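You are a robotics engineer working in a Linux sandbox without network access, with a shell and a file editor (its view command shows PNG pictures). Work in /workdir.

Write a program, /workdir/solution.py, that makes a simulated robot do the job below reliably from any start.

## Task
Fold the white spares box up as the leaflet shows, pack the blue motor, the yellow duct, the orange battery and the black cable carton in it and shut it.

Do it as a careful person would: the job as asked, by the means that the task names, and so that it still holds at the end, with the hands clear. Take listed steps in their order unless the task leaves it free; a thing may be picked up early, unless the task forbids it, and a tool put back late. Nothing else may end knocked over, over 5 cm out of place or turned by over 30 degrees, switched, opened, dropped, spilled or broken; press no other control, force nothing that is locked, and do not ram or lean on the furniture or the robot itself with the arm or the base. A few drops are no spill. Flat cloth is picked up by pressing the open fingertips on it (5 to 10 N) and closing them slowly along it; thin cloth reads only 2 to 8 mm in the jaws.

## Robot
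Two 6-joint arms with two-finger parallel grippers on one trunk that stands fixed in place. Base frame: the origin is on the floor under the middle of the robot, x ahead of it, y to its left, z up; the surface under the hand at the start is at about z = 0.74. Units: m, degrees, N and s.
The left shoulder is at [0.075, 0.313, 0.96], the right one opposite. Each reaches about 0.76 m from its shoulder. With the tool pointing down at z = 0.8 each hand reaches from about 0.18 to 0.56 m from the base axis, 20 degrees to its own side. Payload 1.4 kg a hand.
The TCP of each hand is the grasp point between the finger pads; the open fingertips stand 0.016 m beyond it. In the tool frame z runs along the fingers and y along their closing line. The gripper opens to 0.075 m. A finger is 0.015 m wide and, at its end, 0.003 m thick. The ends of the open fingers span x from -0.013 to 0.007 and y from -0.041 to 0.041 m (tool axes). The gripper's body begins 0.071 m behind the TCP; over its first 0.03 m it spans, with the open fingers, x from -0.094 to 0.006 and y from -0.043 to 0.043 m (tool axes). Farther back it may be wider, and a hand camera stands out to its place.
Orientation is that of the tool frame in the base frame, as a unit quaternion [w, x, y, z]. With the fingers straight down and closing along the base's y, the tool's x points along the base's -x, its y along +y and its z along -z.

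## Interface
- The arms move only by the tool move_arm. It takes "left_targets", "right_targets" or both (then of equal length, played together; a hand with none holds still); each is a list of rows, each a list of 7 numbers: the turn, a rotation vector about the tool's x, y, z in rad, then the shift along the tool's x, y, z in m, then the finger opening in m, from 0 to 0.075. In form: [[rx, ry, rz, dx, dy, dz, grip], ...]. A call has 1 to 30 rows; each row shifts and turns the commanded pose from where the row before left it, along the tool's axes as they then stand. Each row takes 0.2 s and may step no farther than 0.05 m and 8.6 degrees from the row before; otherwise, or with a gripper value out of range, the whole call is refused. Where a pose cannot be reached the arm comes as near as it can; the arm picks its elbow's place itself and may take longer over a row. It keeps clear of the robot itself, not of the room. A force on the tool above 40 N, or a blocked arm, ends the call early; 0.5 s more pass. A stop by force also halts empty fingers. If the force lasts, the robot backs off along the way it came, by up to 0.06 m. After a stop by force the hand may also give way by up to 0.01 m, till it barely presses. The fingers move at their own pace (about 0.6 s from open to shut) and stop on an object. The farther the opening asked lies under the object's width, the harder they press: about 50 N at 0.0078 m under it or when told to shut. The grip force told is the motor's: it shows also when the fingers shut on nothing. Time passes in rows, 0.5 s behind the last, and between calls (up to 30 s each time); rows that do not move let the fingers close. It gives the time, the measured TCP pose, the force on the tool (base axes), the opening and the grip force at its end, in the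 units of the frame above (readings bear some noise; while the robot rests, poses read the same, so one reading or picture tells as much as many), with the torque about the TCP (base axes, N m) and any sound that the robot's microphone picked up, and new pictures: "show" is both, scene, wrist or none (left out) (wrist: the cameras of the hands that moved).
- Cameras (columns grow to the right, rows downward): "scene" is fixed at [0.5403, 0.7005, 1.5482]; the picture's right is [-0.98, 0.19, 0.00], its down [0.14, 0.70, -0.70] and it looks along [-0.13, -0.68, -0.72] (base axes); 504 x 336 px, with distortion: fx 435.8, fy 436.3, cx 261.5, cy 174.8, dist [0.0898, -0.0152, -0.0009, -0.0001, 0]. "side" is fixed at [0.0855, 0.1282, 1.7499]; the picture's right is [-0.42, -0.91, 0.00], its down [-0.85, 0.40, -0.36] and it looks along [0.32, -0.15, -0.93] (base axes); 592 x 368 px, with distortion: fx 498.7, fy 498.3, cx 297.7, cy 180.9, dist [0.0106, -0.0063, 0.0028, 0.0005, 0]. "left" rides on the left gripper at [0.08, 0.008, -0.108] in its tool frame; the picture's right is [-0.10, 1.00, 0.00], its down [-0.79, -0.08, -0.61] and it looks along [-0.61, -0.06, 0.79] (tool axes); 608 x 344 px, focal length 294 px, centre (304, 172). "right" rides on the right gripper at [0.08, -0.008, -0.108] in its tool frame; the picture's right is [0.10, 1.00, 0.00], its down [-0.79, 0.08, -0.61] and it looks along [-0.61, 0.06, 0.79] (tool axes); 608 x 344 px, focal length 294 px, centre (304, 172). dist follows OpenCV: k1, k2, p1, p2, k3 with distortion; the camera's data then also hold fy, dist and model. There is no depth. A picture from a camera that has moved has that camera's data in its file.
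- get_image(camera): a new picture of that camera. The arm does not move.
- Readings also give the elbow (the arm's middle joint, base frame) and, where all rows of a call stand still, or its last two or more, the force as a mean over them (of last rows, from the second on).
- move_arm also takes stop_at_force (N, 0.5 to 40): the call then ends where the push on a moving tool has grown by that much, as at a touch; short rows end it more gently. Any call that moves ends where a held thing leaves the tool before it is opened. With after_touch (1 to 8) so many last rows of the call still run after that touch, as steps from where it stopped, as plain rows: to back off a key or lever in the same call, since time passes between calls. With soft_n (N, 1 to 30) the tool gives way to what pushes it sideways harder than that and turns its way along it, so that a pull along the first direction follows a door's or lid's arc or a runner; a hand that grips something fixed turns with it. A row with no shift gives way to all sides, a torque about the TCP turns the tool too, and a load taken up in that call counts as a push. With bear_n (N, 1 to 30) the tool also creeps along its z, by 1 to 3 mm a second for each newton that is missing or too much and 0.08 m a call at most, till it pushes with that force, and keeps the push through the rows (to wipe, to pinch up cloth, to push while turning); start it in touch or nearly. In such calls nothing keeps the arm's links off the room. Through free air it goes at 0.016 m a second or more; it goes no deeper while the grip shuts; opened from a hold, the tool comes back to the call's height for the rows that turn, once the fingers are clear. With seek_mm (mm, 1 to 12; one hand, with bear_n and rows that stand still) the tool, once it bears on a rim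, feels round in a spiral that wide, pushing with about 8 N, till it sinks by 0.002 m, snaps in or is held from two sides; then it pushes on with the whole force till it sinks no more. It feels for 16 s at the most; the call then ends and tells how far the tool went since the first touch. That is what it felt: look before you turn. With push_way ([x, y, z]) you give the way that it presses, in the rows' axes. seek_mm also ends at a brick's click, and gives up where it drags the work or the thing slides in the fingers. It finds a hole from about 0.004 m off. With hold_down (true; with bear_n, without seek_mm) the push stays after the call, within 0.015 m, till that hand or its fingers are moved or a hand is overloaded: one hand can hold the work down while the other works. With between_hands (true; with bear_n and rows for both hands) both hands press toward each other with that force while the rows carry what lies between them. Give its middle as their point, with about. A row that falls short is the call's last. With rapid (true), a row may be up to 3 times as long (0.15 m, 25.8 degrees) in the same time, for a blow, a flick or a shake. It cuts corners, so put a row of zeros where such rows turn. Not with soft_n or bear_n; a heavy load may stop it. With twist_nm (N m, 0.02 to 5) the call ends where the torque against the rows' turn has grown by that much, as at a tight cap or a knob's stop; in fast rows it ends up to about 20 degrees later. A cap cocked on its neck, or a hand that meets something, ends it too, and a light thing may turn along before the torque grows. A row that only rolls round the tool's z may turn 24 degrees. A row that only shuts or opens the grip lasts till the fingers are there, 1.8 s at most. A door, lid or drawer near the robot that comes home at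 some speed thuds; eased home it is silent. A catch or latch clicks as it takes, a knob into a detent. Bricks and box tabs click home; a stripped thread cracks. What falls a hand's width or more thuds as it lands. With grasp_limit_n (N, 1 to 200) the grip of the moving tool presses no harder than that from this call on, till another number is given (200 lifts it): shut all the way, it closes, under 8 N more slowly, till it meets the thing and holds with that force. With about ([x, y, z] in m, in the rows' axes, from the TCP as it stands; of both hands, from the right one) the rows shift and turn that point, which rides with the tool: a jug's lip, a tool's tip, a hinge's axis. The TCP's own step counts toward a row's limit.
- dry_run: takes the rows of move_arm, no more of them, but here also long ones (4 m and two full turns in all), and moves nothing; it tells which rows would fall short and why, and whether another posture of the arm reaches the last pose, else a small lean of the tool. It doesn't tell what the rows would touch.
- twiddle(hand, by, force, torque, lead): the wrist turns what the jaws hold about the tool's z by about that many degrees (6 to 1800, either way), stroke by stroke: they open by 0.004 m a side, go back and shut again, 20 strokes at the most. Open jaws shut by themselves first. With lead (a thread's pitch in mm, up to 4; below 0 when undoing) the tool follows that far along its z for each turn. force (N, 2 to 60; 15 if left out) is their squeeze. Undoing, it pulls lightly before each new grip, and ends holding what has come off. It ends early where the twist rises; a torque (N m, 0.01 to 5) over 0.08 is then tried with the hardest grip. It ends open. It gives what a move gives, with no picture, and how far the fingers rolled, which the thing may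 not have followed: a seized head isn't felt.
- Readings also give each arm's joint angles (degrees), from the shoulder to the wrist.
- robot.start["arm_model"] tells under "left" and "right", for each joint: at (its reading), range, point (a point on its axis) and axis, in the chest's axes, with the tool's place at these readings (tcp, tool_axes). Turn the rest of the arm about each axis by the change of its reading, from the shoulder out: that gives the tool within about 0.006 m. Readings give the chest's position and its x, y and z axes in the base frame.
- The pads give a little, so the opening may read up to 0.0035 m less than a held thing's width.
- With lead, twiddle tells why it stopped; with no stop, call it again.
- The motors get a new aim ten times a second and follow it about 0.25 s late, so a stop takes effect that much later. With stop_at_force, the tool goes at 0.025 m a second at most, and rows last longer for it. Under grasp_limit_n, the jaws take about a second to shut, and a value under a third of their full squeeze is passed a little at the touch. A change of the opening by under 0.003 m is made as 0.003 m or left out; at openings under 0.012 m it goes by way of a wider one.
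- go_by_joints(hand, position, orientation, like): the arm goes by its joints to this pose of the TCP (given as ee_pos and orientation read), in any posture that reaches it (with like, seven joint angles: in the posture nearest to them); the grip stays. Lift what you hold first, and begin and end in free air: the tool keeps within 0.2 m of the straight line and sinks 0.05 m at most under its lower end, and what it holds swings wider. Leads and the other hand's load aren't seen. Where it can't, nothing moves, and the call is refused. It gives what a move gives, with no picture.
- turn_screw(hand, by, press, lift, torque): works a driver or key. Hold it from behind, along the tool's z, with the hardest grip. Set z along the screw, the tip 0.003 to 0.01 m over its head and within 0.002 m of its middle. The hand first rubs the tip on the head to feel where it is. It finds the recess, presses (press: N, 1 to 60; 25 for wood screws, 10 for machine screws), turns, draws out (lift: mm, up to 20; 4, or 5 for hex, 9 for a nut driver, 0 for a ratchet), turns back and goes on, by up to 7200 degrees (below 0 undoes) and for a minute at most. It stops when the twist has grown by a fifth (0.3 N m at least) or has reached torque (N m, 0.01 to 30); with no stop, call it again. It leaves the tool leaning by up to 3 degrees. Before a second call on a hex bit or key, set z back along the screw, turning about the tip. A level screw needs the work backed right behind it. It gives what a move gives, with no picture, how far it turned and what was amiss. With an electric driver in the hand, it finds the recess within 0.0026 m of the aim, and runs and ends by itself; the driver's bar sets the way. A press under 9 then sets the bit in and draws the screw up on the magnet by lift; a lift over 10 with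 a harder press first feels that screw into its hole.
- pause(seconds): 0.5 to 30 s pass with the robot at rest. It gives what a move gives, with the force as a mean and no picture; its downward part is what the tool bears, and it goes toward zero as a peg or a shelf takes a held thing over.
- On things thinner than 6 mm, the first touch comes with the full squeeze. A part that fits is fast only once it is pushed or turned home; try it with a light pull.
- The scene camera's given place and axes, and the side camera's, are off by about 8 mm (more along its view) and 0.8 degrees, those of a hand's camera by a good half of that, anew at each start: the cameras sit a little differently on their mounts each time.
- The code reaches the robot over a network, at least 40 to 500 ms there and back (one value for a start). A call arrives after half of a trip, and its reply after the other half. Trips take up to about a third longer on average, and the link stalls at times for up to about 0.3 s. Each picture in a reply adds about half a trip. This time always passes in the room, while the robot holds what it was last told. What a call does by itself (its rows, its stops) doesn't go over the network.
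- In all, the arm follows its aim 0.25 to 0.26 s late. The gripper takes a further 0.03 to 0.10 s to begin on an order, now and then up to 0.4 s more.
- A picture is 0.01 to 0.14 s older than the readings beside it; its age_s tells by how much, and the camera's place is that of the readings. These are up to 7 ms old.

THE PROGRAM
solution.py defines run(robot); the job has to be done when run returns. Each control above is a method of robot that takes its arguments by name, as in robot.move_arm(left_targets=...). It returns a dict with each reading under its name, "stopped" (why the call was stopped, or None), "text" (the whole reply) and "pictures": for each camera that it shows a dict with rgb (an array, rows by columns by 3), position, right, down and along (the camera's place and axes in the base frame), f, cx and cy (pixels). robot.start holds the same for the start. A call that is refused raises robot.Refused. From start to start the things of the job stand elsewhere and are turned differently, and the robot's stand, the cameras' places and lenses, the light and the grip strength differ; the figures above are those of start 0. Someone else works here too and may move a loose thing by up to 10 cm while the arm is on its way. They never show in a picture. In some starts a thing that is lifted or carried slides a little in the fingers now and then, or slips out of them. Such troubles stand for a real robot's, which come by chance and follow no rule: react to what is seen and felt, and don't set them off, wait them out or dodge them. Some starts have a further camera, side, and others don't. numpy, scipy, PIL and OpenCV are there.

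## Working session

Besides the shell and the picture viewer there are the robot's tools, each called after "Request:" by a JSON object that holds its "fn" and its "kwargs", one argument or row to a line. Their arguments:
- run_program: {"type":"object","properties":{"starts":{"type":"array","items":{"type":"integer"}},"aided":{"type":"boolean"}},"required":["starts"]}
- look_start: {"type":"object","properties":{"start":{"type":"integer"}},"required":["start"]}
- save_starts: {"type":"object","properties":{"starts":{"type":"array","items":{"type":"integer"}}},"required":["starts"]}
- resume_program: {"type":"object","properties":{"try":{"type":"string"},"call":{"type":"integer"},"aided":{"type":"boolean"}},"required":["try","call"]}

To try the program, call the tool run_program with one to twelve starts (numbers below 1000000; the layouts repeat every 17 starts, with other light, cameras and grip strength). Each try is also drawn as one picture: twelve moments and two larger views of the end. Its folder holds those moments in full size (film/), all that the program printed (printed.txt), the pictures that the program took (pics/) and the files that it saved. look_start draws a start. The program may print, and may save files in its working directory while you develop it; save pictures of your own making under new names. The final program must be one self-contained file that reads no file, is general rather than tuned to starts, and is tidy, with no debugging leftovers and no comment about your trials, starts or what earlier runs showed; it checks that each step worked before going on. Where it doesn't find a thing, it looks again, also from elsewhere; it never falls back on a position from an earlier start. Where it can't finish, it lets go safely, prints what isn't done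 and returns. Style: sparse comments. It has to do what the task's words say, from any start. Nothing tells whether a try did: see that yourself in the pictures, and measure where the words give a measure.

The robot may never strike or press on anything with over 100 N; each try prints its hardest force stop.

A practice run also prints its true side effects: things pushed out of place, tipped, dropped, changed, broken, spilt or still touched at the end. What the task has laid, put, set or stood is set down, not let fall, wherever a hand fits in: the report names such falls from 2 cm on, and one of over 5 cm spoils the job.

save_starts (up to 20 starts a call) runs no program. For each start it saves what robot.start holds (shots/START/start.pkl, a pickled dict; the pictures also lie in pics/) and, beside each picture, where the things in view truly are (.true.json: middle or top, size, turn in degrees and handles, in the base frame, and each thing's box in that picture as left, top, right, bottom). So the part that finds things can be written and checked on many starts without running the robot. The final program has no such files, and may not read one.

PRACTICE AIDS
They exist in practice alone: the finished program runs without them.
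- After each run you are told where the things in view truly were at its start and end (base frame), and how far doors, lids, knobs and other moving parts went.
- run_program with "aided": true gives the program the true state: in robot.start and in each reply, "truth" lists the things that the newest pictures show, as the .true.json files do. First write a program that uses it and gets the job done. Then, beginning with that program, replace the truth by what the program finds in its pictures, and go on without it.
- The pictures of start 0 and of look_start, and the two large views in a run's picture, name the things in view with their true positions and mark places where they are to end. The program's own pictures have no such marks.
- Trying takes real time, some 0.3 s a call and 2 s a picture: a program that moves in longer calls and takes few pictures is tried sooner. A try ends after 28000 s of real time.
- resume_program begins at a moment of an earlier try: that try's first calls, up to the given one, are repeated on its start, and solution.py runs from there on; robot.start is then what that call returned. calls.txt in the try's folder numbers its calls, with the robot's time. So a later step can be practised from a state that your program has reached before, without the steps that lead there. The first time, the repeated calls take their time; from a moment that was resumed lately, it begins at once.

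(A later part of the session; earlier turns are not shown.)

```bash
cd /workdir; ls runs/072_start21 | head -30; awk '/^ *629.2 curl/,/^ *704.8 look/' runs/072_start21/log.txt | cut -c1-220 | head -70; grep -n -E " 63[0-9]\.[0-9]" runs/072_start21/calls.txt | cut -c1-200
```

```text
calls.txt
film
film.png
log.txt
look_00157.0.pkl
look_00238.2.pkl
look_00269.2.pkl
look_00301.5.pkl
look_00335.6.pkl
look_00367.6.pkl
look_00400.5.pkl
look_00422.6.pkl
look_00477.9.pkl
look_00535.4.pkl
look_00562.8.pkl
look_00598.1.pkl
look_00684.2.pkl
look_00704.8.pkl
peek_00225.8.pkl
peek_00243.9.pkl
peek_00274.0.pkl
peek_00306.2.pkl
peek_00341.7.pkl
peek_00373.7.pkl
peek_00407.4.pkl
peek_00430.5.pkl
peek_00486.9.pkl
peek_00543.0.pkl
peek_00569.6.pkl
peek_00606.6.pkl
  629.2 curl [ -1.2 -14.9  31.9] 34.4
  snap curl629 LS=89 RS=86 LF=97 RF=96 LB=92 RB=93 FW=91 WT=61 IW=58 BW=0 LID=0 LW=1? RW=1? FL=-0?
      631.9 [413, 28, 741] -27.0 0 LS=89.4 RS=88.9 LF=90.1 FW=88.3 WT=89.0 IW=58.8 [ 0.1  1.2 -9.7]
  ! stopped 633.2 stopped in row 1 (right hand): the held thing left the tool; the commanded pose is now the measured one
      633.2 [413, 28, 742] -27.0 0 LS=89.4 RS=88.9 LF=89.4 FW=87.9 WT=89.5 IW=62.8 [ -0.4   0.3 -12. ]
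      636.7 [413, 27, 741] -27.0 0 LS=89.4 RS=89.1 LF=89.3 FW=87.0 WT=81.7 IW=68.0 [ -0.6   0.1 -10.1]
      637.9 [413, 27, 741] -27.0 0 LS=89.4 RS=89.1 LF=89.3 FW=87.0 WT=81.8 IW=68.0 [ -0.5   1.1 -13.8]
  637.9 down [-4.4 -8.8  2.8]
      638.8 [413, 27, 741] -27.0 0 LS=89.4 RS=89.1 LF=89.3 FW=87.0 WT=81.7 IW=68.0 [-0.3  1.1 -7. ]
      640.1 [413, 28, 741] -27.0 0 LS=89.3 RS=88.9 LF=89.6 FW=90.1 WT=68.5 IW=111.7 [ 0.3  0.5 -3.4]
      641.0 [413, 28, 741] -27.0 0 LS=89.3 RS=88.9 LF=89.6 FW=90.1 WT=68.5 IW=111.7 [ 0.4  0.5 -3.6]
  641.0 squeezed [-3.6 -0.5  3.7] 8.4
      643.0 [413, 27, 741] -27.0 0 LS=89.3 RS=88.9 LF=89.4 FW=88.1 WT=68.0 IW=95.4 [ 0.3 -0.2 -3.4]
      644.6 [413, 27, 741] -27.0 0 LS=89.3 RS=88.9 LF=89.4 FW=88.2 WT=67.5 IW=96.6 [-0.  -1.9  7. ]
      646.4 [413, 27, 741] -27.0 0 LS=89.3 RS=88.9 LF=89.6 FW=90.1 WT=69.8 IW=110.2 [ 0.2 -0.9  6.5]
  646.4 light [  4.1 -58.7   6.3] 9.0
      647.7 [413, 27, 741] -27.0 0 LS=89.3 RS=88.9 LF=89.6 FW=90.0 WT=69.9 IW=110.1 [-0.3  0.5 -8.1]
      649.0 [413, 27, 741] -27.0 0 LS=89.3 RS=88.9 LF=89.6 FW=90.0 WT=74.4 IW=105.9 [ -0.3   0.9 -17.2]
  649.0 latch [  5.1 -60.1   5.7] 9.0
      650.2 [413, 27, 741] -27.0 0 LS=89.3 RS=88.9 LF=89.6 FW=90.0 WT=74.9 IW=105.5 [-0.3  1.  -6.3]
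      651.7 [413, 27, 741] -27.0 0 LS=89.3 RS=88.9 LF=89.5 FW=89.5 WT=74.3 IW=104.3 [-0.2  1.1 -7.1]
      652.8 [412, 27, 741] -27.0 0 LS=89.3 RS=88.9 LF=89.5 FW=89.5 WT=74.3 IW=104.3 [ 0.4 -0.2  4. ]
      654.6 [412, 27, 741] -27.0 0 LS=89.3 RS=88.9 LF=89.6 FW=90.1 WT=74.7 IW=105.7 [0.2 0.  3.1]
  654.6 light [  3.6 -57.5  16.5] 8.7
      656.0 [412, 27, 741] -27.0 0 LS=89.3 RS=88.9 LF=89.6 FW=90.0 WT=74.7 IW=105.7 [ -0.2   1.3 -11.2]
      657.3 [412, 27, 741] -27.0 0 LS=89.3 RS=88.9 LF=89.6 FW=90.0 WT=74.7 IW=105.7 [ -0.2   1.9 -21.3]
  657.3 latch [  6.6 -60.7  16.6] 8.7
      658.7 [412, 27, 741] -27.0 0 LS=89.3 RS=88.9 LF=89.6 FW=90.0 WT=74.7 IW=105.7 [ -0.2   1.7 -27.9]
  658.7 latch [  5.1 -62.4  15.5] 8.7
      660.0 [412, 27, 741] -27.0 0 LS=89.3 RS=88.9 LF=89.6 FW=90.1 WT=74.7 IW=105.7 [ -0.3   1.2 -33.5]
  660.0 latch [  3.5 -64.3  10.7] 8.7
      661.4 [412, 27, 741] -27.0 0 LS=89.3 RS=88.9 LF=89.6 FW=90.1 WT=74.7 IW=105.7 [ -0.1   2.1 -16.9]
      662.3 [412, 27, 741] -27.0 0 LS=89.3 RS=88.9 LF=89.6 FW=90.1 WT=74.7 IW=105.7 [ -0.2   2.  -10.5]
      663.8 [412, 27, 741] -27.0 0 LS=89.3 RS=88.9 LF=89.5 FW=89.5 WT=74.1 IW=104.5 [ -0.2   2.1 -10.8]
      665.0 [412, 27, 741] -27.0 0 LS=89.3 RS=88.9 LF=89.5 FW=89.5 WT=74.1 IW=104.5 [0.1 0.1 2. ]
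      666.7 [412, 27, 741] -27.0 0 LS=89.3 RS=88.9 LF=89.8 FW=90.4 WT=75.5 IW=104.8 [0.2 0.6 1.4]
  666.7 light [  4.9 -57.8  20. ] 9.0
      668.0 [412, 27, 741] -27.0 0 LS=89.3 RS=88.9 LF=89.7 FW=90.2 WT=75.6 IW=104.8 [ -0.2   1.8 -13.1]
      669.3 [412, 27, 741] -27.0 0 LS=89.3 RS=88.9 LF=89.7 FW=90.2 WT=75.6 IW=104.8 [ -0.1   2.4 -22.8]
  669.3 latch [  6.8 -60.2  19.5] 9.0
      670.7 [412, 27, 741] -27.0 0 LS=89.3 RS=88.9 LF=89.6 FW=90.1 WT=75.8 IW=104.6 [ -0.2   1.9 -28.5]
  670.7 latch [  5.4 -63.   17.5] 9.0
  ! 672.0 heard: click, click
      672.0 [412, 27, 741] -27.0 0 LS=89.3 RS=88.9 LF=89.6 FW=90.1 WT=79.8 IW=100.7 [ -0.3   1.4 -34.1]
  672.0 latch [  3.9 -64.5  13. ] 9.0
      674.1 [408, 23, 748] -27.0 4 LS=89.3 RS=88.8 LF=89.5 FW=89.5 WT=79.1 IW=101.4 [  0.5   4.2 -26.2]
      675.0 [408, 22, 752] -27.0 5 LS=89.3 RS=88.8 LF=89.5 FW=89.5 WT=78.6 IW=101.9 [  0.8   4.9 -22.3]
      676.2 [412, 27, 742] -27.0 0 LS=89.3 RS=88.8 LF=89.5 FW=89.4 WT=77.5 IW=101.3 [  1.9   6.5 -31.5]
      677.8 [412, 27, 742] -27.0 0 LS=89.3 RS=88.8 LF=89.5 FW=89.4 WT=77.5 IW=101.3 [  3.5   8.8 -34. ]
      679.3 [412, 27, 742] -27.0 0 LS=89.3 RS=88.8 LF=89.5 FW=89.4 WT=77.5 IW=101.3 [  3.5   8.8 -34.1]
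      680.2 [412, 27, 742] -27.0 0 LS=89.3 RS=88.8 LF=89.5 FW=89.4 WT=77.5 IW=101.3 [  3.6   8.9 -34.2]
  684.2 look [409.   24.6 -26.7] share 0.74 off [0.6 0.4 0.4] RF 90/96? LB 90/91 RB 92/92? WT 82/78 IW 97/101
== 684.2 stage 6 raise the lid | cpu 79
  684.2 move to [368. -10.  10.] swing (left front wall 1 15)
>> Trying to raise the lid: the fingers missed the wall.
  704.8 look [409.2  24.9 -26.5] share 0.73 off [0.7 0.7 0.5] RF 90/96? WT 82/78 IW 97/101
425:425 630.1 s get_image
426:426 630.4 s get_image
427:427 631.9 s move_arm
428:428 633.2 s move_arm
429:429 636.7 s move_arm
430:430 637.9 s move_arm
431:431 638.8 s move_arm
```

```bash
cd /workdir; cat src/a_kin.py; cat src/f_survey.py
```

```text
"""Folds the spares box, packs it and shuts it. Lengths are in mm, angles in degrees, forces in N."""
import re
from collections import namedtuple
from contextlib import suppress
from copy import copy
from functools import partial

import cv2
import numpy as np
from scipy.ndimage import map_coordinates
from scipy.optimize import least_squares, minimize
from scipy.signal import find_peaks
from scipy.spatial.transform import Rotation

X, Y, Z = np.eye(3)
TABLE = 740.0


class Trouble(Exception):
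    pass


class Cramped(Trouble):
    pass


# ---- frames ----

def frame(R=None, p=(0, 0, 0)):
    T = np.eye(4)
    T[:3, 3] = p
    if R is not None:
        T[:3, :3] = R
    return T


def shift(*p):
    return frame(p=np.ravel(p))


def turn(axis, angle, about=(0, 0, 0)):
    x, y, z = np.asarray(axis, float) * np.radians(angle)
    a = np.sqrt(x * x + y * y + z * z) + 1e-12
    K = np.array([[0, -z, y], [z, 0, -x], [-y, x, 0]]) / a
    R = np.eye(3) + np.sin(a) * K + (1 - np.cos(a)) * K @ K
    return frame(R, about - R @ about)


def inv(T):
    return frame(T[:3, :3].T, -T[:3, :3].T @ T[:3, 3])


def at(T, points):
    return np.asarray(points, float) @ T[:3, :3].T + T[:3, 3]


def spin(T):
    return Rotation.from_matrix(T[:3, :3]).as_rotvec(degrees=True)


def nudge(v):
    return shift(v[:3]) @ turn(v[3:6], 1)


def blend(A, B, t):
    return frame((A @ turn(spin(inv(A) @ B), t))[:3, :3], A[:3, 3] + t * (B[:3, 3] - A[:3, 3]))


def unit(v):
    return np.asarray(v, float) / (np.linalg.norm(v) + 1e-12)


def heading(v):
    return np.degrees(np.arctan2(v[1], v[0]))


def wrap(angle, period=360):
    return (angle + period / 2) % period - period / 2


def cos(angle):
    return np.cos(np.radians(angle))


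def sin(angle):
    return np.sin(np.radians(angle))


def tool(p, yaw=0, lean=0, roll=0):
    """A tool pose; with all angles 0 the fingers point down and close along y."""
    return shift(p) @ turn(Z, yaw) @ turn(X, roll) @ turn(Y, 180 - lean)


# ---- the arms ----

LIMITS = np.array([[-148, 173], [-88, 118], [18, 175], [-88, 88], [2, 178], [-118, 118.]])
STIFFNESS = np.radians([80e3, 80e3, 80e3, 10e3, 10e3, 10e3])
STICK = np.array([0.46, 0.85, 0.62, 0.42, 0.42, 0.4])
BACKLASH = np.array([0.17, 0, 0, 0, 0, 0])
SHOULDER = np.array([60., -300, 960])
UPPER, FORE, FORE_BEND = 264, np.hypot(60, 245), heading([245, 60])
WRIST_TO_TCP = np.array([44, 0, 166.4])
TCP_TO_TIP = np.array([-3., 0, 16])
JOINTS = [(SHOULDER, Z), ((20, 0, 0), Y), ((0, 0, UPPER), Y), ((-60, 0, 245), Y), ((0, 0, 74), X), ((0, 0, 0), Z)]
ZERO = np.array([0, 0, 0, 0, 90, 0])


def links(side, q):
    """The frames of the six joints and of the TCP; side is 1 for the left arm and -1 for the right."""
    frames = [np.eye(4)]
    for (offset, axis), angle in zip(JOINTS, q - ZERO):
        frames.append(frames[-1] @ shift(offset) @ turn(axis, angle))
    frames.append(frames[-1] @ shift(WRIST_TO_TCP))
    mirror = np.diag([1., -side, 1, 1])
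    return [mirror @ T @ mirror for T in frames[1:]]


def solve(side, T):
    """Joint angles for a pose of the TCP; out of reach, the elbow is straight."""
    mirror = np.diag([1., -side, 1, 1])
    T = mirror @ T @ mirror
    w = at(T, -WRIST_TO_TCP) - SHOULDER
    M = turn(Z, -heading(w)) @ T
    pitch = heading([M[2, 2], M[0, 2]]) % 360
    out, up = np.hypot(w[0], w[1]) - 20 - 74 * sin(pitch), w[2] - 74 * cos(pitch)
    bend = np.degrees(np.arccos(np.clip((out ** 2 + up ** 2 - UPPER ** 2 - FORE ** 2) / (2 * UPPER * FORE), -1, 1)))
    lift = heading([up, out]) - heading([UPPER + FORE * cos(bend), FORE * sin(bend)])
    return np.array([heading(w), lift, bend + FORE_BEND, pitch - lift - bend - FORE_BEND,
                     np.degrees(np.arccos(np.clip(M[1, 2], -1, 1))), heading([M[1, 1], M[1, 0]])])


def droop(q):
    """How far the wrist hangs off what its motors tell."""
    return np.array([0, 0, 0, sin(q[1:4].sum()), 1.05 * cos(q[4]), 0])


def margin(q):
    return min((q - LIMITS[:, 0]).min(), (LIMITS[:, 1] - q).min())


def jacobian(side, q):
    frames = links(side, q)
    tip = at(frames[-1], TCP_TO_TIP)
    axes = np.array([T[:3, :3] @ (axis * [-side, 1, -side]) for T, (_, axis) in zip(frames, JOINTS)])
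    arms = tip - np.array([T[:3, 3] for T in frames[:6]])
    return np.c_[np.cross(axes, arms), axes].T


FINGER = np.array([(x, r, z, r) for z, r, xs in ((12, 4, (-5, 2)), (2, 4, (-18, -8, 2)), (-12, 7, (-29, -15, -1)),
                                                 (-28, 10, (-41, -22, -4)), (-48, 14, (-66, -37, -8))) for x in xs], float)
PALM = np.array([(x, y, -75, 17) for x in (-78, -55, -33, -10) for y in (-32, -11, 11, 32)], float)
WRIST = np.array([(-44, 0, z, 33) for z in (-110, -140, -170, -205)], float)
CAMERA = np.array([(20, 0, -105, 9), (40, 0, -105, 9), (60, 0, -105, 9), (83, 0, -115, 19)], float)
TRUNK = np.array([(x, y, z, 0) for x in (-150, 160) for y in (-435, 435) for z in (772, 853)], float)


def body(frames, gap):
    """The arm as clusters of balls (x, y, z, radius): two fingers, palm, wrist, camera, forearm and upper arm."""
    finger = FINGER + [0, gap / 2, 0, 0]
    parts = [np.c_[at(frames[-1], balls[:, :3]), balls[:, 3]] for balls in (finger, finger * [1, -1, 1, 1], PALM, WRIST, CAMERA)]
    parts[3] = np.r_[parts[3], [(*at(frames[3], (-62, 0, 70)), 36)]]
    return parts + [np.c_[np.linspace(frames[i][:3, 3], frames[i + 1][:3, 3], 6), np.linspace(*radii, 6)]
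                    for i, radii in ((2, (62, 42)), (1, (55, 55)))]


def between(a, b):
    return (np.linalg.norm(a[:, None, :3] - b[:, :3], axis=2) - a[:, 3:] - b[:, 3]).min()


def from_trunk(points):
    return np.minimum(np.linalg.norm(np.maximum(TRUNK[0, :3] - points, points - TRUNK[-1, :3]).clip(0), axis=1),
                      np.linalg.norm(np.abs(points) - np.abs(SHOULDER) + 25 * Z, axis=1) - 62)


# ---- finding the blank, and learning from it where the cameras and the fingertips truly lie ----

HAND_ERROR = np.array([1, 1, 1, 3.5, 1.2, 2, 12, 10, 6, 0.3, 0.4, 0.1, 4, 4, 5, 0.5, 0.5, 0.5])
EYE_ERROR = np.array([8, 8, 12, 0.8, 0.8, 0.8])
PEEPS = [(-40, 90, 190, -30, 20, 0), (0, 150, 120, 0, 10, -30), (20, 70, 130, -80, 10, 0), (-30, 10, 150, -60, 30, 15),
         (-10, 80, 120, 50, 0, -10), (30, 130, 110, -100, 30, 0), (-20, -20, 130, -15, 5, -10), (50, 60, 170, -20, 30, 0)]


def slid(box, x):
    return box.moved(box.pose @ shift(x[0], x[1], 0) @ turn(Z, x[2]))


def find_blank(views):
    """The flat blank as each fixed camera has it, if any shows it."""
    found = []
    for view in views:
        for box in search([view], Box(spot(400, 0)), range(0, 360, 5))[:3]:
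            x, _ = refine([view], lambda x: (slid(box, x), [view.eye]), np.zeros(3), np.array([10., 10, 5]), (6, 4, 2))
            found.append((support(view, slid(box, x))[1].sum(), slid(box, x)))
    score, box = max(found, key=lambda pair: pair[0])
    return box if score > 110 else None


def fingertips(views):
    """The pixels of the two open fingertips, which stand still in the hand's pictures."""
    bright = cv2.GaussianBlur(np.max([view.rgb.max(2) for view in views], axis=0), (0, 0), 0.6)
    tips = []
    for u, v in views[0].pixels(at(views[0].hand.pose(views[0].q), OPEN_TIPS)).astype(int):
        window = cv2.resize(bright[v - 30:v + 40, u - 35:u + 35], None, fx=8, fy=8)
        dark = window < (np.percentile(window[-150:], 10) + np.median(window[:100])) / 2
        labels = cv2.connectedComponents(np.uint8(dark))[1]
        rows, columns = np.nonzero(labels == np.bincount(labels[-1][dark[-1]], minlength=2).argmax())
        end = (rows > rows.min() + 8) & (rows < rows.min() + 32)
        tips.append(((columns[end].mean() + 0.5) / 8 + u - 35.5, rows.min() / 8 + v - 30.5))
    return np.array(tips)


OPEN_TIPS = np.array([(9.5, -39, 0), (9.5, 39, 0)])


def lined_up(view, box):
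    """The camera's pose, tilted and panned so that the blank lies near its edges in the picture."""
    found = edges(view, box)
    shifts = np.array(list(np.ndindex(21, 21))) * 5. - 50
    uv = found.uv + shifts[:, None]
    inside, outside = (view.sample(view.white, uv + s * found.normals) for s in (-5, 5))
    u, v = shifts[np.nan_to_num((inside - outside) / (inside + 20)).clip(-0.2, 0.3).sum(1).argmax()]
    return view.eye @ turn(np.array([v, -u, 0]) / view.focal[0], np.degrees(1))


def calibrate(rig, views, blank):
    told, shares = dict(rig.eyes), {rig.left: slice(3, 21), rig.right: slice(21, 39)}
    own = {hand: [view for view in views if view.hand is hand] for hand in rig.hands}
    tips = {hand: fingertips(own[hand]) for hand in rig.hands}

    def model(x):
        for hand, share in shares.items():
            hand.correct(x[share])
        rig.eyes = {name: eye @ nudge(error) for (name, eye), error in zip(told.items(), x[39:].reshape(-1, 6))}
        return slid(blank, x), [view.hand.eye(view.q) if view.hand else rig.eyes[view.name] for view in used]

    def tip_misses():
        return np.ravel([2 * (own[hand][0].pixels(OPEN_TIPS, hand.camera) - tips[hand]) for hand in rig.hands])

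    sigma = np.r_[20, 20, 3, HAND_ERROR, HAND_ERROR, np.tile(EYE_ERROR, len(told))]
    used = [view for view in views if not view.hand]
    x, _ = refine(used, model, np.zeros(len(sigma)), sigma, (14, 10, 6, 3, 2), tip_misses)
    box = slid(blank, x)
    for hand, share in shares.items():
        for view in own[hand]:
            start = lined_up(view, box)
            refine([view], lambda e: (box, [start @ nudge(e)]), np.zeros(6), np.array([15., 15, 15, 3, 3, 3]), (16, 10, 6, 3))
        weights = [max(support(view, box)[1].sum(), 0) / 100 for view in own[hand]]

        def off(errors):
            hand.correct(errors)
            gone = [inv(view.eye) @ hand.eye(view.q) for view in own[hand]]
            return np.r_[np.ravel([w * np.r_[T[:3, 3] / 4, spin(T)] for T, w in zip(gone, weights)]), errors / HAND_ERROR / 2]

        x[share] = least_squares(off, np.zeros(18), loss='cauchy').x
    used = views
    x, _ = refine(used, model, x, sigma, (8, 5, 3, 2, 2), tip_misses)
    rig.box = slid(blank, x)
    for hand in rig.hands:
        hand.goal = Way(hand.pose(), hand.grip)
    for view in views:
        view.hide()
    return x


def wide(hand):
    return Way(tool((240, 480 * hand.side, 950), 0, 10), 75)


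def survey(rig):
    views = [rig.view(name, rig.robot.start['pictures'][name]) for name in rig.eyes]
    for out in (0, 110):
        rig.travel({h: shift(0, out * h.side, 0) @ wide(h).pose for h in rig.hands})
        views += [rig.view(name) for name in rig.eyes]
        blank = find_blank(views)
        if blank:
            break
    rig.expect(blank, 'the flat box is not to be seen')
    middle = np.clip(at(blank.pose, (0, 45, 0)), (330, -60, TABLE), (410, 60, TABLE))
    for hand in rig.hands:
        for x, y, z, yaw, lean, roll in PEEPS:
            pose = tool(middle + (x, y * hand.side, z), yaw * hand.side, lean, roll * hand.side)
            rig.travel({hand: Way(hand.pose(hand.nearest(pose)), 75), rig.other(hand): wide(rig.other(hand))})
            rig.pause(0.5)
            views.append(rig.view(hand.name))
        views += [rig.view(name) for name in rig.eyes]
    SURVEY(rig, views)
    calibrate(rig, views, blank)
    rig.room = Room(views, rig.box)
    for name in reversed(KINDS):
        rig.parts[name] = find_part(rig, views, name) or seek(rig, name)
    rig.room = Room(views, rig.box, rig.parts.values())


def seek(rig, name):
    """Looks for a part from more places."""
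    for x, y in ((330, 300), (330, -300), (460, 250), (460, -250), (300, 120), (300, -120), (280, 420), (280, -420)):
        hand = rig.left if y > 0 else rig.right
        rig.travel({hand: hand.pose(hand.nearest(tool((x, y, TABLE + 210), 0, 10))), rig.other(hand): wide(rig.other(hand))})
        rig.pause(0.5)
        part = find_part(rig, [rig.view(camera) for camera in (*rig.eyes, hand.name)], name)
        if part:
            return part
    raise Trouble(f'the {name} is not to be seen')


# ---- seeing how the box stands ----

SPANS = {'side': (0, 110), 'ear': (-60, 120), 'wall': (0, 100), 'top': (0, 90), 'lid': (-5, 100), 'wing': (0, 110), 'flap': (-30, 110)}
SPRUNG = [dict(zip(names, angles)) for names, states in ((TOP, [(52, 52, 65), (51, 36, 55), (38, 12, 55)]),
                                                         (FRONT, [(20, 2, 0), (50, 20, 3), (50, 50, 55), (89, 82, 97)])) for angles in states]
LOOKOUTS = [(-60, 230, 165, -25, 15, -12), (-90, 280, 200, -30, 15, -12), (-90, 340, 240, -35, 20, -15), (-90, 420, 240, -45, 25, -15)]


def lookout(rig, hand, first):
    for x, y, z, yaw, lean, roll in LOOKOUTS[first:]:
        place = (np.clip(rig.box.pose[0, 3] + x, 285, 380), y * hand.side + rig.box.pose[1, 3].clip(-40, 40), TABLE + z)
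        q = hand.nearest(tool(place, yaw * hand.side, lean, roll * hand.side))
        if rig.clearance({hand: (q, 0), rig.other(hand): (rig.other(hand).joints(wide(rig.other(hand)).pose), 0)}) > 40:
            break
    return Way(hand.pose(q), 0)


def credit(views, box):
    """For each panel, how many of its edges the pictures bear out, less those that they gainsay, and how many they show."""
    panels, marks = map(np.concatenate, zip(*(support(view, box, 2) for view in views)))
    return np.bincount(panels, marks, len(NAMES)), np.bincount(panels, minlength=len(NAMES))


def borne_out(views, box):
    marks, counts = credit(views, box)
    return marks.sum() / (counts.sum() + 20)


def fitted_box(rig, views, box, radii):
    """The box, moved and bent to fit the pictures."""
    eyes = [view.hand.eye(view.q) if view.hand else rig.eyes[view.name] for view in views]
    loose = [8 if name in rig.doubt else 0.1 if name in rig.fixed else 1.5 for name in box.angles]
    sigma = np.r_[12, 12, 4, loose, np.tile([0.5, 0.5, 0.5, 0.1, 0.1, 0.1], len(views))]

    def model(x):
        bent = box.bent({name: angle + more for (name, angle), more in zip(box.angles.items(), x[3:])})
        return slid(bent, x), [eye @ nudge(error) for eye, error in zip(eyes, x[17:].reshape(-1, 6))]

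    return model(refine(views, model, np.zeros(len(sigma)), sigma, radii)[0])[0]


def sighted(rig, views, guess):
    """The box that fits the pictures best, beginning from a guess, and the share of its edges that they bear out."""
    box = fitted_box(rig, views, guess, (9, 5, 3))
    for name in rig.doubt:
        marks, counts = credit(views, box)
        if marks[NAMES.index(name)] < 0.75 * counts[NAMES.index(name)] + 2:
            bent = [box.bent({name: angle}) for angle in range(*SPANS[name.split()[-1]], 5)]
            best = max(bent, key=lambda box: credit(views, box)[0].sum())
            box = max(box, fitted_box(rig, views, best, (5, 3)), key=lambda box: credit(views, box)[0].sum())
    box = fitted_box(rig, views, box, (2,))
    return box, borne_out(views, box)


def seen_box(rig, views, guess):
    """The same from more guesses: folds may have sprung back, and the box may have been moved."""
    curled = {name for name in ('lid', 'wall top') if name in rig.doubt and guess.angles[name] > 40}
    guesses = [guess] + [guess.bent(angles) for angles in SPRUNG if curled & set(angles)]
    found = [sighted(rig, views, guess) for guess in guesses]
    for guess in guesses:
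        if max(share for _, share in found) < 0.6:
            found += [sighted(rig, views, rough) for rough in search(views, guess, where(guess.pose)[2] + np.arange(-60, 61, 5))[:2]]
    return max(found, key=lambda pair: pair[1])


def approach(rig, ends):
    """Takes hands to where their work begins, and sees that nobody has moved the box meanwhile."""
    rig.travel(ends)
    if not rig.rehearsing and 'moved' not in rig.failed:
        views = [rig.view(name) for name in (*rig.eyes, *(hand.name for hand in ends))]
        PEEKED(rig, views)
        box = fitted_box(rig, views, rig.box, (7, 4, 2))
        x, y, yaw = where(inv(rig.box.pose) @ box.pose)
        if np.hypot(x, y) > 6.5 or abs(yaw) > 2.5 or borne_out(views, box) < 0.1:
            rig.failed = rig.failed + ['moved']
            raise Trouble('the box is not where it was')


def look(rig):
    if rig.rehearsing:
        rig.doubt = ()
        return
    found = []
    for first in (0, 2):
        rig.travel({hand: lookout(rig, hand, first) for hand in rig.hands})
        rig.pause(0.5)
        views = [rig.view(name) for name in (*rig.eyes, 'left', 'right')]
        found.append(seen_box(rig, views, rig.box))
        found[-1] = LOOKED(rig, views, rig.box, *found[-1]), found[-1][1]
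        if found[-1][1] > 0.45:
            break
        rig.doubt = [name for name in NAMES[1:] if name not in rig.fixed]
    box, share = max(found, key=lambda pair: pair[1])
    rig.expect(share > 0.25, 'the box cannot be made out')
    rig.box, rig.doubt = box, ()
    for name in rig.parts:
        rig.parts[name] = find_part(rig, views, name) or rig.parts[name]
```

```bash
cd /workdir; for s in 17 19 25 22 23 27; do echo "--- $s"; awk '/stage 14 /,0' runs/072_start$s/log.txt | grep -vE "pressed|edge|^      |snap" | cut -c1-190 | sed -e 's/share //' -e 's/  */ /g' | head -24; done
```

```text
--- 17
== 1136.9 stage 14 shut the lid | cpu 82
 1136.9 move to [350. -25. 5.] swing (left front wall 1 15)
 1164.1 look [352.9 -25.4 5.2] 0.70 off [1.4 0.4 0. ] RF 90/115?
 1164.1 shut the lid 0.58
 1178.0 over 21.2
 1185.8 tuck 2 [ -3.3 -53.5 64.8] [-3.3 1.4 27.3] [ 1.8 11.9 42.7]
 1187.3 tuck 5 [ -1.4 -49.7 63.5] [-1.8 5.4 26.4] [ 2. -0.7 42.9]
 1188.4 tuck 7 [ -1.6 -48.5 62.7] [-2. 6.7 25.8] [ 1.9 -1.4 42.9]
 1189.5 tuck 9 [ -1.4 -47.9 62.4] [-2. 7.6 25.3] [ 1.5 -2. 43.3]
 1190.4 tuck 11 [ -1.4 -47.3 62.3] [-2. 8.2 25.4] [ 1. -3.1 43.6]
 1191.4 tuck 13 [ -1.5 -46.9 62.1] [-2.1 8.7 25.2] [ 0.8 -3.4 43.7]
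 1192.4 tuck 15 [ -1.7 -43.5 61.6] [-2.3 12.2 24.8] [-0.2 -6.7 43.8]
 1197.5 in 2.7
 1200.4 home 2.4
 1209.0 look [353.5 -39.9 4.2] 0.57 off [1.9 0.9 0.1] RF 90/115? BW 75/52 LID 101/50 FL 54/32
 1209.0 shut the lid 1
>> Trying to shut the lid: the box is not where it was.
 1241.3 look [353.3 -39.4 4.6] 0.53 off [1.7 1.4 0.4] RF 90/115? BW 75/52 LID 103/50 FL 52/34
 1241.3 move to [372. -25. 15.] swing (left front wall 1 15)
>> Trying to shut the lid: the fingers missed the wall.
 1263.6 look [361.1 -33. -0.3] -0.19 off [ 2.5 94. -0.5] RF 90/115? BW 74/52 LID 103/50 LW 89/83 FL 52/34
 1269.8 look [ 361.4 -125.3 0.1] 0.48 off [ 2.5 1.6 -0.1] RF 90/115? LB 82/91? RB 89/91? BW 52/52? LID 49/50 LW 74/83 RW 72/88? FL 51/34
 1269.8 shut the lid 0.62
 1311.0 over 19.4
--- 19
== 901.4 stage 14 shut the lid | cpu 103
 901.4 move to [394. -25. 15.] swing (left front wall 1 15)
 921.5 look [403.3 -25.4 14.8] 0.51 off [ 1.7 -0.8 -0.1] RF 90/95?
 921.5 shut the lid 0.80
 932.3 over 13.3
 938.5 tuck 2 [ 0.2 -55. 53.9] [ 1.8 -0.1 18.5] [ 0. 0.5 52. ]
 939.7 tuck 5 [ -0.7 -53.4 53. ] [ 0.9 1.6 17.9] [ 0.7 -1.3 54.3]
 940.4 tuck 7 [ 1.5 -49.3 53.3] [ 2.8 5.6 17.9] [ 0.8 -3.8 56.4]
 941.2 tuck 9 [ 1.6 -48.2 53.9] [ 2.7 6.6 18.4] [ 0.7 -4.4 56.8]
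 942.0 tuck 11 [ 1.2 -47.9 53.9] [ 2.2 6.8 18.3] [ 1. -5.1 57.5]
 942.8 tuck 13 [ 1.2 -47.9 54.4] [ 2.2 7.2 18.6] [ 1. -6.5 59.3]
 943.7 tuck 15 [ 1. -46. 54.1] [ 1.8 9.1 18.3] [ 0.8 -9.1 59.7]
 947.9 in 0.71
 950.2 home 1.1
 957.5 look [403.7 -30.6 13.9] 0.59 off [ 1.3 0.2 -0. ] RF 90/95? IW 97/94 BW 52/52 LID 52/51 FL 23/26
 957.5 shut the lid 0.82
 984.3 over 14.6
 989.5 tuck 2 [ -0.4 -53.4 47.6] [ 1.4 1.5 13.4] [ 0.9 -7.8 57.3]
 990.6 tuck 5 [ -0.3 -55.4 49. ] [ 1.7 -0.9 14.2] [ 1.8 -36.4 60.3]
 994.0 in 0.08
 996.5 home 0.72
 1004.0 look [407. -44.1 13.8] 0.63 off [ 1.5 -0.4 -0.1] RF 90/95? IW 97/94 BW 52/52 LID 52/51 FL 22/25
 1004.0 move to [394. -53. 15.] swing (right front wall 1 15)
 1023.7 look [396.4 -51.9 14.7] 0.58 off [ 0.8 -1.1 -0.2] RF 90/95? FL 22/25
--- 25
== 1055.9 stage 14 shut the lid | cpu 82
 1055.9 move to [372. -25. 15.] swing (left front wall 1 15)
>> Trying to shut the lid: the fingers missed the wall.
 1077.2 look [404.9 34.7 -74.1] 0.62 off [-1.1 0.3 -0.2] RF 90/94? FL 61/57?
 1077.2 move to [372. -25. 15.] swing (left front wall 1 30)
 1103.8 look [384.6 -24.8 14.6] 0.71 off [-1. 2. 0.4] RF 90/94?
 1103.8 shut the lid 1
 1116.5 over 13.8
 1120.9 tuck 2 [ 2.4 -54.4 56.3] [ 4.7 -0. 20.6] [ 0.4 2.3 54.5]
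 1122.2 tuck 5 [ 2. -52.1 54.4] [ 4.3 2.4 18.9] [ 0.2 -1.9 56.4]
 1123.2 tuck 7 [ 3.9 -48.9 54.6] [ 6.1 5.7 19.2] [ 0.4 -2.4 56.6]
 1124.1 tuck 9 [ 3.8 -48.1 54.9] [ 5.8 6.3 19.2] [ 0.8 -2.6 56.8]
 1125.0 tuck 11 [ 3.6 -47.5 55.2] [ 5.5 6.9 19.4] [ 1. -2.9 56.9]
 1126.0 tuck 13 [ 3.4 -46.9 55.5] [ 5.2 7.4 19.6] [ 1.4 -3.6 57.5]
 1127.0 tuck 15 [ 3.3 -46.8 55.8] [ 5.2 7.6 19.7] [ 1.6 -4.1 57.2]
 1131.4 in 2.4
 1134.1 home 2.3
 1142.1 look [385.6 -31.9 13.8] 0.63 off [-1.5 -0. -0.4] RF 90/94? LB 94/91 BW 53/52 LID 51/52 FL 24/26
 1142.1 shut the lid 1
 1158.8 over 20.2
 1164.7 tuck 2 [ 6.1 -55.8 80.3] [ 8.4 -4.2 42.5] [-0. 6. 54.7]
 1166.0 tuck 5 [ 6.7 -52.7 80.6] [ 8.8 -1.2 42.6] [ 1.7 5.8 51.2]
 1167.5 tuck 7 [ 6.7 -49.9 77.1] [ 8.5 4.7 37.6] [ 2.1 4.6 51.1]
 1168.4 tuck 9 [ 6.6 -49.7 76.9] [ 8.4 4.8 37.4] [ 2.6 4.4 51.6]
--- 22
== 919.6 stage 14 shut the lid | cpu 104
 919.6 move to [372. -25. 5.] swing (left front wall 1 15)
 939.7 look [374.9 -25. 5.1] 0.70 off [0.7 0.5 0.4] RF 90/100?
 939.7 shut the lid 0.72
 950.3 over 23.4
 957.1 tuck 2 [ -2.6 -54.3 66.1] [-2.4 -0.7 29.5] [ 1.4 7. 52.4]
 958.3 tuck 5 [ -1.8 -51.1 68.5] [-2. 1.8 31.3] [ 2.1 -7.8 47.7]
 959.6 tuck 7 [ -2.1 -52.5 70.3] [-2.4 2.5 31. ] [ 2.4 -18.6 49.1]
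 963.6 in -3.7
 965.9 home -3.3
 973.6 look [373.5 -25.1 4.7] 0.77 off [1.3 0.4 0. ] RF 90/100? BW 86/87 LID 95/94 FL 65/85
>> The box is folded, packed and shut.
--- 23
== 941.3 stage 14 shut the lid | cpu 75
 941.3 move to [372. -25. 15.] swing (left front wall 1 15)
 964.0 look [375.4 -25. 14.9] 0.62 off [-0.3 2. 0.3] RF 90/94?
 964.0 shut the lid 0.80
 975.2 over 19.1
 981.9 tuck 2 [ 1.5 -54.9 63.1] [ 3.1 -0.8 26.5] [ 2.2 8.5 51.8]
 983.3 tuck 5 [ 1.9 -50.6 67.6] [ 3. 2.7 30.1] [ 3. -6.9 49. ]
 984.1 tuck 7 [ 1.4 -52.3 68.6] [ 2.8 0.7 30.5] [ 3.8 -16.8 50.2]
 ! stopped 987.3 stopped in row 5 (left hand): the force on the tool passed its limit at 40 N (the readings are from after the stop); the
 990.8 in -4.1
 993.3 home -3.5
 1000.8 look [377.6 -29.1 14.1] 0.74 off [0.7 0.7 0.5] RF 90/94? LB 93/89 RB 94/89 BW 88/87 LID 99/96 FL 61/83
>> The box is folded, packed and shut.
--- 27
== 1007.4 stage 14 shut the lid | cpu 105
 1007.4 move to [350. -25. 5.] swing (left front wall 1 15)
 1027.9 look [351.2 -25.7 5.3] 0.63 off [-0.3 1.7 0.3] RF 90/94?
 1027.9 shut the lid 0.52
 1040.1 over 23.9
 1044.9 tuck 2 [ -1.6 -51.7 66.5] [-1.7 2.1 30. ] [-1.5 7.7 48.5]
 1046.2 tuck 5 [ -1.5 -49.6 69.6] [-1.9 3.5 32.4] [-0.4 -5.1 46. ]
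 1047.6 tuck 7 [ -1.5 -51. 71.6] [-2.1 3.8 32.3] [ -0.2 -11.4 47.1]
 1048.6 tuck 9 [ -1.2 -52.5 72.8] [-1.7 1.9 32.9] [ -0.5 -19.5 49.1]
 1053.2 in -2.4
 1055.7 home -1.9
 1063.8 look [351.4 -33.6 5.2] 0.69 off [ 0.8 -0.2 1.2] RF 90/94? RB 93/89 BW 85/87 LID 98/96 FL 90/84
>> The box is folded, packed and shut.
```

```bash
cd /workdir; for s in 17 18 22 23 25 27 19; do echo "--- $s"; awk '/stage 5 /,/stage 6 /' runs/072_start$s/log.txt | awk '/scoop/{f=1} f{print} /squeezed|Trying/{exit}' | cut -c1-170 | sed -e 's/  */ /g' | awk 'NR==1||NR>4' | head -22; done
```

```text
--- 17
 689.3 scoop [-0.8 82.3 -0.6]
 695.1 [434, 20, 741] -18.0 0 LS=81.3 LF=97.8 RF=108.9 FW=91.5 WT=11.5 IW=8.5 [ 0.5 4. -1.2]
 696.5 [434, 20, 741] -18.0 0 LS=81.2 RS=85.4 LF=104.4 RF=126.5 FW=92.3 WT=55.7 IW=12.1 [ 0.7 3.8 -4.4]
 697.9 [434, 20, 741] -18.0 0 LS=82.5 RS=85.2 LF=105.1 RF=123.8 FW=92.2 WT=61.1 IW=22.6 [ 2.2 6.6 -14.5]
 699.3 [434, 20, 741] -18.0 0 LS=83.6 RS=85.1 LF=105.3 RF=118.8 FW=91.9 WT=62.8 IW=27.4 [ 2.7 7.8 -14.2]
 699.3 curl [ 1.5 -8. 44.3] 35.1
 snap curl699 LS=84 RS=85 LF=105 RF=115 LB=91 RB=91 FW=92 WT=65 IW=27 BW=0 LID=0 LW=1 RW=1? FL=-0?
 702.5 [434, 20, 741] -18.0 0 LS=85.3 RS=86.7 LF=104.5 FW=91.4 WT=62.7 IW=36.7 [ 1.6 4.5 -20.8]
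 704.0 [434, 20, 741] -18.0 0 LS=90.7 RS=91.9 LF=91.9 FW=90.3 WT=97.6 IW=53.9 [-0.1 -0.3 -9.7]
 705.4 [434, 20, 741] -18.0 0 LS=90.7 RS=91.9 LF=91.0 FW=89.9 WT=97.6 IW=53.9 [ 0.2 0.7 -13.2]
 705.4 down [ 0.4 -9.1 -0.5]
 706.4 [434, 20, 741] -18.0 0 LS=90.7 RS=91.9 LF=90.5 FW=89.5 WT=97.5 IW=53.8 [ 0.2 0.8 -6.3]
 707.9 [434, 20, 741] -18.0 0 LS=89.9 RS=91.8 LF=89.6 FW=90.0 WT=70.3 IW=109.9 [ 0.7 0.5 -2.9]
 708.9 [434, 20, 741] -18.0 0 LS=89.9 RS=91.8 LF=89.6 FW=90.0 WT=70.3 IW=109.9 [ 0.7 0.5 -2.9]
 708.9 squeezed [ 0.4 -0.5 2. ] 8.4
--- 18
 550.3 scoop [ 0.9 74.7 5.8]
 555.3 [411, 44, 741] -19.0 0 LS=79.2 LF=98.2 RF=113.5 FW=91.8 WT=13.9 IW=11.0 [ 1. 3.6 -4.1]
 556.5 [411, 44, 741] -19.0 0 LS=79.1 RS=84.6 LF=104.5 RF=131.5 FW=92.8 WT=48.7 IW=12.9 [ 1.3 3.9 -7.4]
 557.7 [411, 44, 741] -19.0 0 LS=81.5 RS=84.4 LF=107.3 RF=127.8 FW=92.7 WT=56.6 IW=26.9 [ 1.3 4.2 -12.8]
 558.9 [411, 44, 741] -19.0 0 LS=82.3 RS=84.2 LF=107.0 RF=122.3 FW=92.5 WT=54.8 IW=36.2 [ 2. 5.4 -12. ]
 558.9 curl [ 0.1 -16.2 46.1] 35.2
 snap curl558 LS=83 RS=84 LF=107 RF=120 LB=91 RB=89 FW=92 WT=56 IW=36 BW=0 LID=-0 LW=0? RW=1? FL=-0?
 561.0 [411, 44, 741] -19.0 0 LS=83.1 RS=84.2 LF=107.0 FW=92.1 WT=57.1 IW=35.2 [ 0.8 2.8 -20.2]
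 561.9 [411, 44, 741] -19.0 0 LS=83.3 RS=84.2 LF=107.0 FW=92.0 WT=57.9 IW=34.5 [ 0.5 1.9 -22.5]
 562.9 [411, 44, 741] -19.0 0 LS=83.4 RS=84.2 LF=107.1 FW=92.0 WT=58.6 IW=33.6 [ 0.8 2.7 -25.8]
 562.9 down [ 0.4 -15.3 44.5]
 563.9 [411, 44, 741] -19.0 0 LS=83.6 RS=84.2 LF=107.2 FW=91.9 WT=59.3 IW=33.1 [ 0.9 2.7 -29.5]
 563.9 down [ 1.9 -14.5 41.1]
 ! stopped 565.4 stopped in row 2 (right hand): the arm was blocked (hand on something outside); the commanded pose is now the measured o
 565.4 [409, 44, 741] -19.0 0 LS=83.8 RS=84.2 LF=98.9 FW=91.2 WT=59.4 IW=29.8 [ 1.1 3.4 -36.8]
 ! stopped 568.5 stopped in row 11 (right hand): the arm was blocked (hand on something outside); the commanded pose is now the measured 
 568.5 [404, 44, 741] -19.0 0 LS=84.1 RS=84.2 LF=96.2 FW=90.2 WT=61.3 IW=28.0 [ 1.2 3.5 -38.7]
 ! stopped 571.6 stopped in row 11 (right hand): the arm was blocked (hand on something outside); the commanded pose is now the measured 
 571.6 [397, 44, 741] -20.0 0 LS=84.6 RS=84.7 LF=94.8 FW=89.8 WT=61.8 IW=27.6 [ 1.2 3.2 -38.9]
 ! stopped 574.7 stopped in row 11 (right hand): the arm was blocked (hand on something outside); the commanded pose is now the measured 
 574.7 [389, 44, 741] -21.0 0 LS=85.4 RS=85.4 LF=93.6 FW=88.5 WT=62.9 IW=26.2 [ 1.3 2.9 -39.3]
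>> Trying to roll in the front wall: stopped in row 11 (right hand): the arm was blocked (hand on something outside); the commanded pose is now the measured one.
--- 22
 561.2 scoop [ 0.5 76.4 7.8]
 565.9 [393, 22, 741] -18.0 0 LS=86.9 LF=94.9 RF=95.2 FW=90.9 WT=12.9 IW=10.3 [ 1.2 4.2 -4.4]
 567.1 [393, 22, 741] -18.0 0 LS=86.7 RS=88.5 LF=102.7 RF=102.9 FW=91.2 WT=44.7 IW=12.8 [ 1.5 4.8 -8.1]
 568.2 [393, 22, 741] -18.0 0 LS=88.6 RS=88.6 LF=102.7 RF=102.5 FW=91.2 WT=82.3 IW=13.0 [ 0.9 2.7 -10. ]
 569.4 [393, 22, 741] -18.0 0 LS=91.9 RS=91.9 LF=99.7 RF=99.7 FW=91.0 WT=90.8 IW=22.4 [ 2.1 5. -9.2]
 569.4 curl [ 1.8 -15.1 32.6] 34.3
 snap curl569 LS=92 RS=92 LF=100 RF=100 LB=90 RB=90 FW=91 WT=91 IW=22 BW=0 LID=0 LW=1 RW=1 FL=-0?
 571.1 [393, 22, 741] -18.0 0 LS=91.9 RS=91.9 FW=90.7 WT=98.8 IW=48.1 [ 0.5 1.2 -10.9]
 571.9 [393, 22, 741] -18.0 0 LS=91.8 RS=91.9 FW=90.6 WT=98.5 IW=52.9 [-0. -0.8 -9.1]
 572.8 [393, 22, 741] -18.0 0 LS=91.8 RS=91.9 FW=90.5 WT=98.5 IW=52.9 [ 0.1 0.1 -12.5]
 572.8 down [ 3.1 -12.4 2.5]
 573.8 [393, 22, 741] -18.0 0 LS=91.8 RS=91.9 FW=90.3 WT=98.5 IW=52.9 [ 0.1 0.1 -5.7]
 574.9 [393, 22, 741] -18.0 0 LS=91.8 RS=91.8 FW=90.0 WT=70.1 IW=110.1 [ 0.7 -0.1 -3. ]
 575.7 [393, 22, 741] -18.0 0 LS=91.8 RS=91.8 FW=90.0 WT=70.1 IW=110.1 [ 0.7 -0.1 -2.9]
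 575.7 squeezed [ 1.6 -2.8 4.1] 8.5
--- 23
 528.9 scoop [-1.7 77. 8.4]
 534.0 [415, 17, 741] -18.0 0 LS=85.5 RS=88.5 LF=90.6 RF=90.1 FW=90.7 WT=12.5 IW=10.1 [ 0.5 3.5 -4.3]
 535.2 [415, 17, 741] -18.0 0 LS=85.3 RS=88.3 LF=95.6 RF=95.2 FW=90.9 WT=47.7 IW=12.9 [ 1.3 4.1 -8.8]
 536.6 [415, 17, 741] -18.0 0 LS=89.3 RS=88.7 LF=97.0 RF=95.5 FW=90.9 WT=87.7 IW=12.9 [ 0.3 2. -8.2]
 538.3 [415, 17, 741] -18.0 0 LS=90.6 RS=90.6 LF=93.9 RF=93.9 FW=90.8 WT=98.1 IW=24.3 [ 1.5 4.2 -5.5]
 538.3 curl [ 0.9 -15.6 25.9] 34.8
 snap curl538 LS=91 RS=91 LF=94 RF=94 LB=92 RB=94 FW=91 WT=98 IW=24 BW=0 LID=0 LW=1? RW=1? FL=-0?
 540.4 [415, 17, 741] -18.0 0 LS=90.7 RS=90.7 LF=93.0 FW=90.7 WT=98.3 IW=47.6 [ 0.2 1.5 -11.1]
 541.3 [415, 17, 741] -18.0 0 LS=90.7 RS=90.7 LF=92.4 FW=90.6 WT=98.0 IW=53.2 [-0.4 -0.5 -8.9]
 542.3 [415, 17, 741] -18.0 0 LS=90.7 RS=90.7 LF=91.5 FW=90.4 WT=97.9 IW=53.2 [ -0.3 0.3 -12.5]
 542.3 down [ 0.2 -11.4 3.1]
 543.2 [415, 17, 741] -18.0 0 LS=90.7 RS=90.7 LF=90.8 FW=90.2 WT=97.9 IW=53.2 [-0.4 0.1 -5.5]
 544.4 [415, 17, 741] -18.0 0 LS=90.2 RS=90.7 LF=89.6 FW=89.9 WT=70.9 IW=109.3 [ 0.6 -0.3 -2.9]
 545.3 [415, 17, 741] -18.0 0 LS=90.2 RS=90.7 LF=89.6 FW=89.9 WT=70.9 IW=109.3 [ 0.6 -0.3 -2.8]
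 545.3 squeezed [ 0.3 -2.3 4.2] 8.4
--- 25
 572.3 scoop [ 0.6 77.1 7.5]
 577.8 [400, 27, 741] -18.0 0 LS=89.8 RS=88.6 LF=90.8 RF=90.7 FW=90.7 WT=13.2 IW=10.6 [ 1.2 4.7 -5.1]
 579.1 [400, 27, 741] -18.0 0 LS=89.7 RS=88.4 LF=96.5 RF=96.5 FW=90.9 WT=52.7 IW=12.8 [ 1.3 3.7 -7.4]
 580.5 [400, 27, 741] -18.0 0 LS=89.8 RS=89.8 LF=95.2 RF=94.5 FW=90.8 WT=93.1 IW=10.7 [ 0.3 1.6 -7.6]
 581.8 [400, 27, 741] -18.0 0 LS=90.7 RS=90.7 LF=93.7 RF=93.7 FW=90.8 WT=98.6 IW=30.9 [ 1.8 4.3 -5.7]
 581.8 curl [ 3. -13.7 23.7] 33.4
 snap curl581 LS=91 RS=91 LF=94 RF=94 LB=95 RB=95 FW=91 WT=98 IW=31 BW=0 LID=-0 LW=1? RW=1? FL=0?
 ! stopped 584.8 stopped in row 3 (right hand): the held thing left the tool; the commanded pose is now the measured one
 584.8 [399, 25, 742] -18.0 1 LS=90.8 RS=90.8 LF=92.9 FW=90.7 WT=98.0 IW=43.6 [ 0.4 2. -13.4]
 587.7 [399, 25, 741] -18.0 0 LS=90.8 RS=90.8 LF=92.1 FW=90.7 WT=98.2 IW=49.3 [ 0.2 1.5 -9.9]
 ! stopped 589.2 stopped in row 1 (right hand): the held thing left the tool; the commanded pose is now the measured one
 589.2 [398, 24, 742] -18.0 0 LS=90.8 RS=90.8 LF=91.0 FW=90.3 WT=97.3 IW=51.4 [ -0. 0.4 -11.7]
 592.4 [398, 24, 741] -18.0 0 LS=90.8 RS=90.8 LF=89.9 FW=90.1 WT=97.8 IW=51.4 [-0.3 0.3 -9.9]
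 593.5 [398, 24, 741] -18.0 0 LS=90.8 RS=90.8 LF=89.6 FW=90.1 WT=97.8 IW=51.4 [ -0.4 1.1 -13.7]
 593.5 down [-0.3 -6.5 4. ]
 594.4 [398, 24, 741] -18.0 0 LS=90.8 RS=90.8 LF=89.6 FW=90.0 WT=97.8 IW=51.4 [-0.2 1.2 -6.9]
 595.8 [398, 24, 741] -18.0 0 LS=90.8 RS=90.8 LF=89.7 FW=90.2 WT=69.8 IW=110.3 [ 0.8 0.1 -3.5]
 596.7 [398, 24, 741] -18.0 0 LS=90.8 RS=90.8 LF=89.7 FW=90.2 WT=69.8 IW=110.3 [ 0.8 0.2 -3.3]
 596.7 squeezed [1.4 2.2 4.8] 8.4
--- 27
 611.6 scoop [-2.8 77. 7. ]
 617.2 [389, 49, 741] -18.0 0 LS=88.8 RS=87.8 LF=91.2 RF=91.1 FW=90.7 WT=14.4 IW=11.6 [ 1.2 4.7 -5.2]
 618.5 [389, 49, 741] -18.0 0 LS=88.7 RS=87.7 LF=95.7 RF=95.6 FW=90.9 WT=51.8 IW=13.0 [ 1.2 3.8 -7.7]
 619.8 [389, 49, 741] -18.0 0 LS=89.2 RS=89.2 LF=95.4 RF=95.4 FW=90.8 WT=90.3 IW=11.9 [ 0.4 2.1 -8.1]
 621.3 [389, 49, 741] -18.0 0 LS=90.8 RS=90.7 LF=93.8 RF=93.8 FW=90.8 WT=98.5 IW=27.5 [ 1.8 4.9 -7.1]
 621.3 curl [ 0.7 -14.9 24.5] 34.3
 snap curl621 LS=91 RS=91 LF=94 RF=94 LB=91 RB=94 FW=91 WT=98 IW=28 BW=0 LID=-0 LW=1 RW=1? FL=-0?
 623.5 [389, 49, 741] -18.0 0 LS=90.8 RS=90.8 FW=90.7 WT=98.5 IW=48.6 [ 0.2 1.8 -12.3]
 624.4 [389, 49, 741] -18.0 0 LS=90.8 RS=90.8 FW=90.7 WT=98.0 IW=51.0 [ -0.3 0.2 -11.3]
 625.5 [389, 49, 741] -18.0 0 LS=90.8 RS=90.8 FW=90.5 WT=98.0 IW=51.0 [ -0.3 0.9 -14.6]
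 625.5 down [ -1.3 -11.5 3.5]
 626.3 [389, 49, 741] -18.0 0 LS=90.8 RS=90.8 FW=90.4 WT=97.9 IW=51.0 [-0.1 0.7 -7.5]
 627.6 [389, 49, 741] -18.0 0 LS=90.8 RS=90.8 FW=89.9 WT=71.8 IW=108.5 [ 0.7 -0.1 -4.1]
 628.5 [389, 49, 741] -18.0 0 LS=90.8 RS=90.8 FW=89.9 WT=71.8 IW=108.5 [ 0.7 -0.1 -3.8]
 628.5 squeezed [-0.7 -2.3 3.9] 8.4
--- 19
 521.4 scoop [-4.4 78.2 5.8]
 526.0 [411, 30, 741] -18.0 0 LS=88.1 RS=89.4 LF=93.7 RF=94.3 FW=90.8 WT=13.8 IW=10.9 [ 0.7 4.6 -4.8]
 527.2 [411, 30, 741] -18.0 0 LS=87.9 RS=89.2 LF=99.0 RF=99.6 FW=91.1 WT=54.4 IW=12.7 [ 0.6 3.7 -6.7]
 528.4 [411, 30, 741] -18.0 0 LS=89.0 RS=89.3 LF=98.0 RF=98.9 FW=91.0 WT=85.7 IW=14.7 [ 0.1 2.5 -8.5]
 529.5 [411, 30, 741] -18.0 0 LS=91.5 RS=91.7 LF=94.4 RF=94.6 FW=90.8 WT=98.8 IW=24.0 [ 1.4 4.9 -7.4]
 529.5 curl [ -1.4 -14.7 27. ] 35.0
 snap curl529 LS=92 RS=92 LF=94 RF=95 LB=90 RB=90 FW=91 WT=99 IW=24 BW=0 LID=0 LW=1 RW=1? FL=-0?
 ! stopped 531.8 stopped in row 3 (right hand): the held thing left the tool; the commanded pose is now the measured one
 531.8 [411, 30, 742] -18.0 0 LS=91.5 RS=91.7 FW=90.7 WT=98.4 IW=50.7 [ -0.1 1.6 -10.2]
 534.6 [411, 28, 741] -18.0 0 LS=91.6 RS=91.7 FW=88.2 WT=98.0 IW=51.9 [-0.4 1.4 -7.6]
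 535.4 [411, 28, 741] -18.0 0 LS=91.6 RS=91.7 FW=88.2 WT=98.0 IW=51.9 [-0.7 0.3 -9.4]
 536.3 [411, 28, 741] -18.0 0 LS=91.6 RS=91.7 FW=88.2 WT=98.0 IW=52.0 [ -0.8 1. -13.1]
 536.3 down [-4.4 -7.2 4.6]
 537.1 [411, 28, 741] -18.0 0 LS=91.6 RS=91.7 FW=88.2 WT=97.9 IW=52.0 [-0.7 1. -6.5]
 538.3 [411, 28, 741] -18.0 0 LS=91.6 RS=91.7 FW=90.0 WT=70.5 IW=109.7 [ 0.3 0.3 -3.8]
 539.0 [411, 28, 741] -18.0 0 LS=91.6 RS=91.7 FW=90.0 WT=70.5 IW=109.7 [ 0.4 0.3 -3.5]
 539.0 squeezed [-2.9 0.8 5. ] 8.3
```

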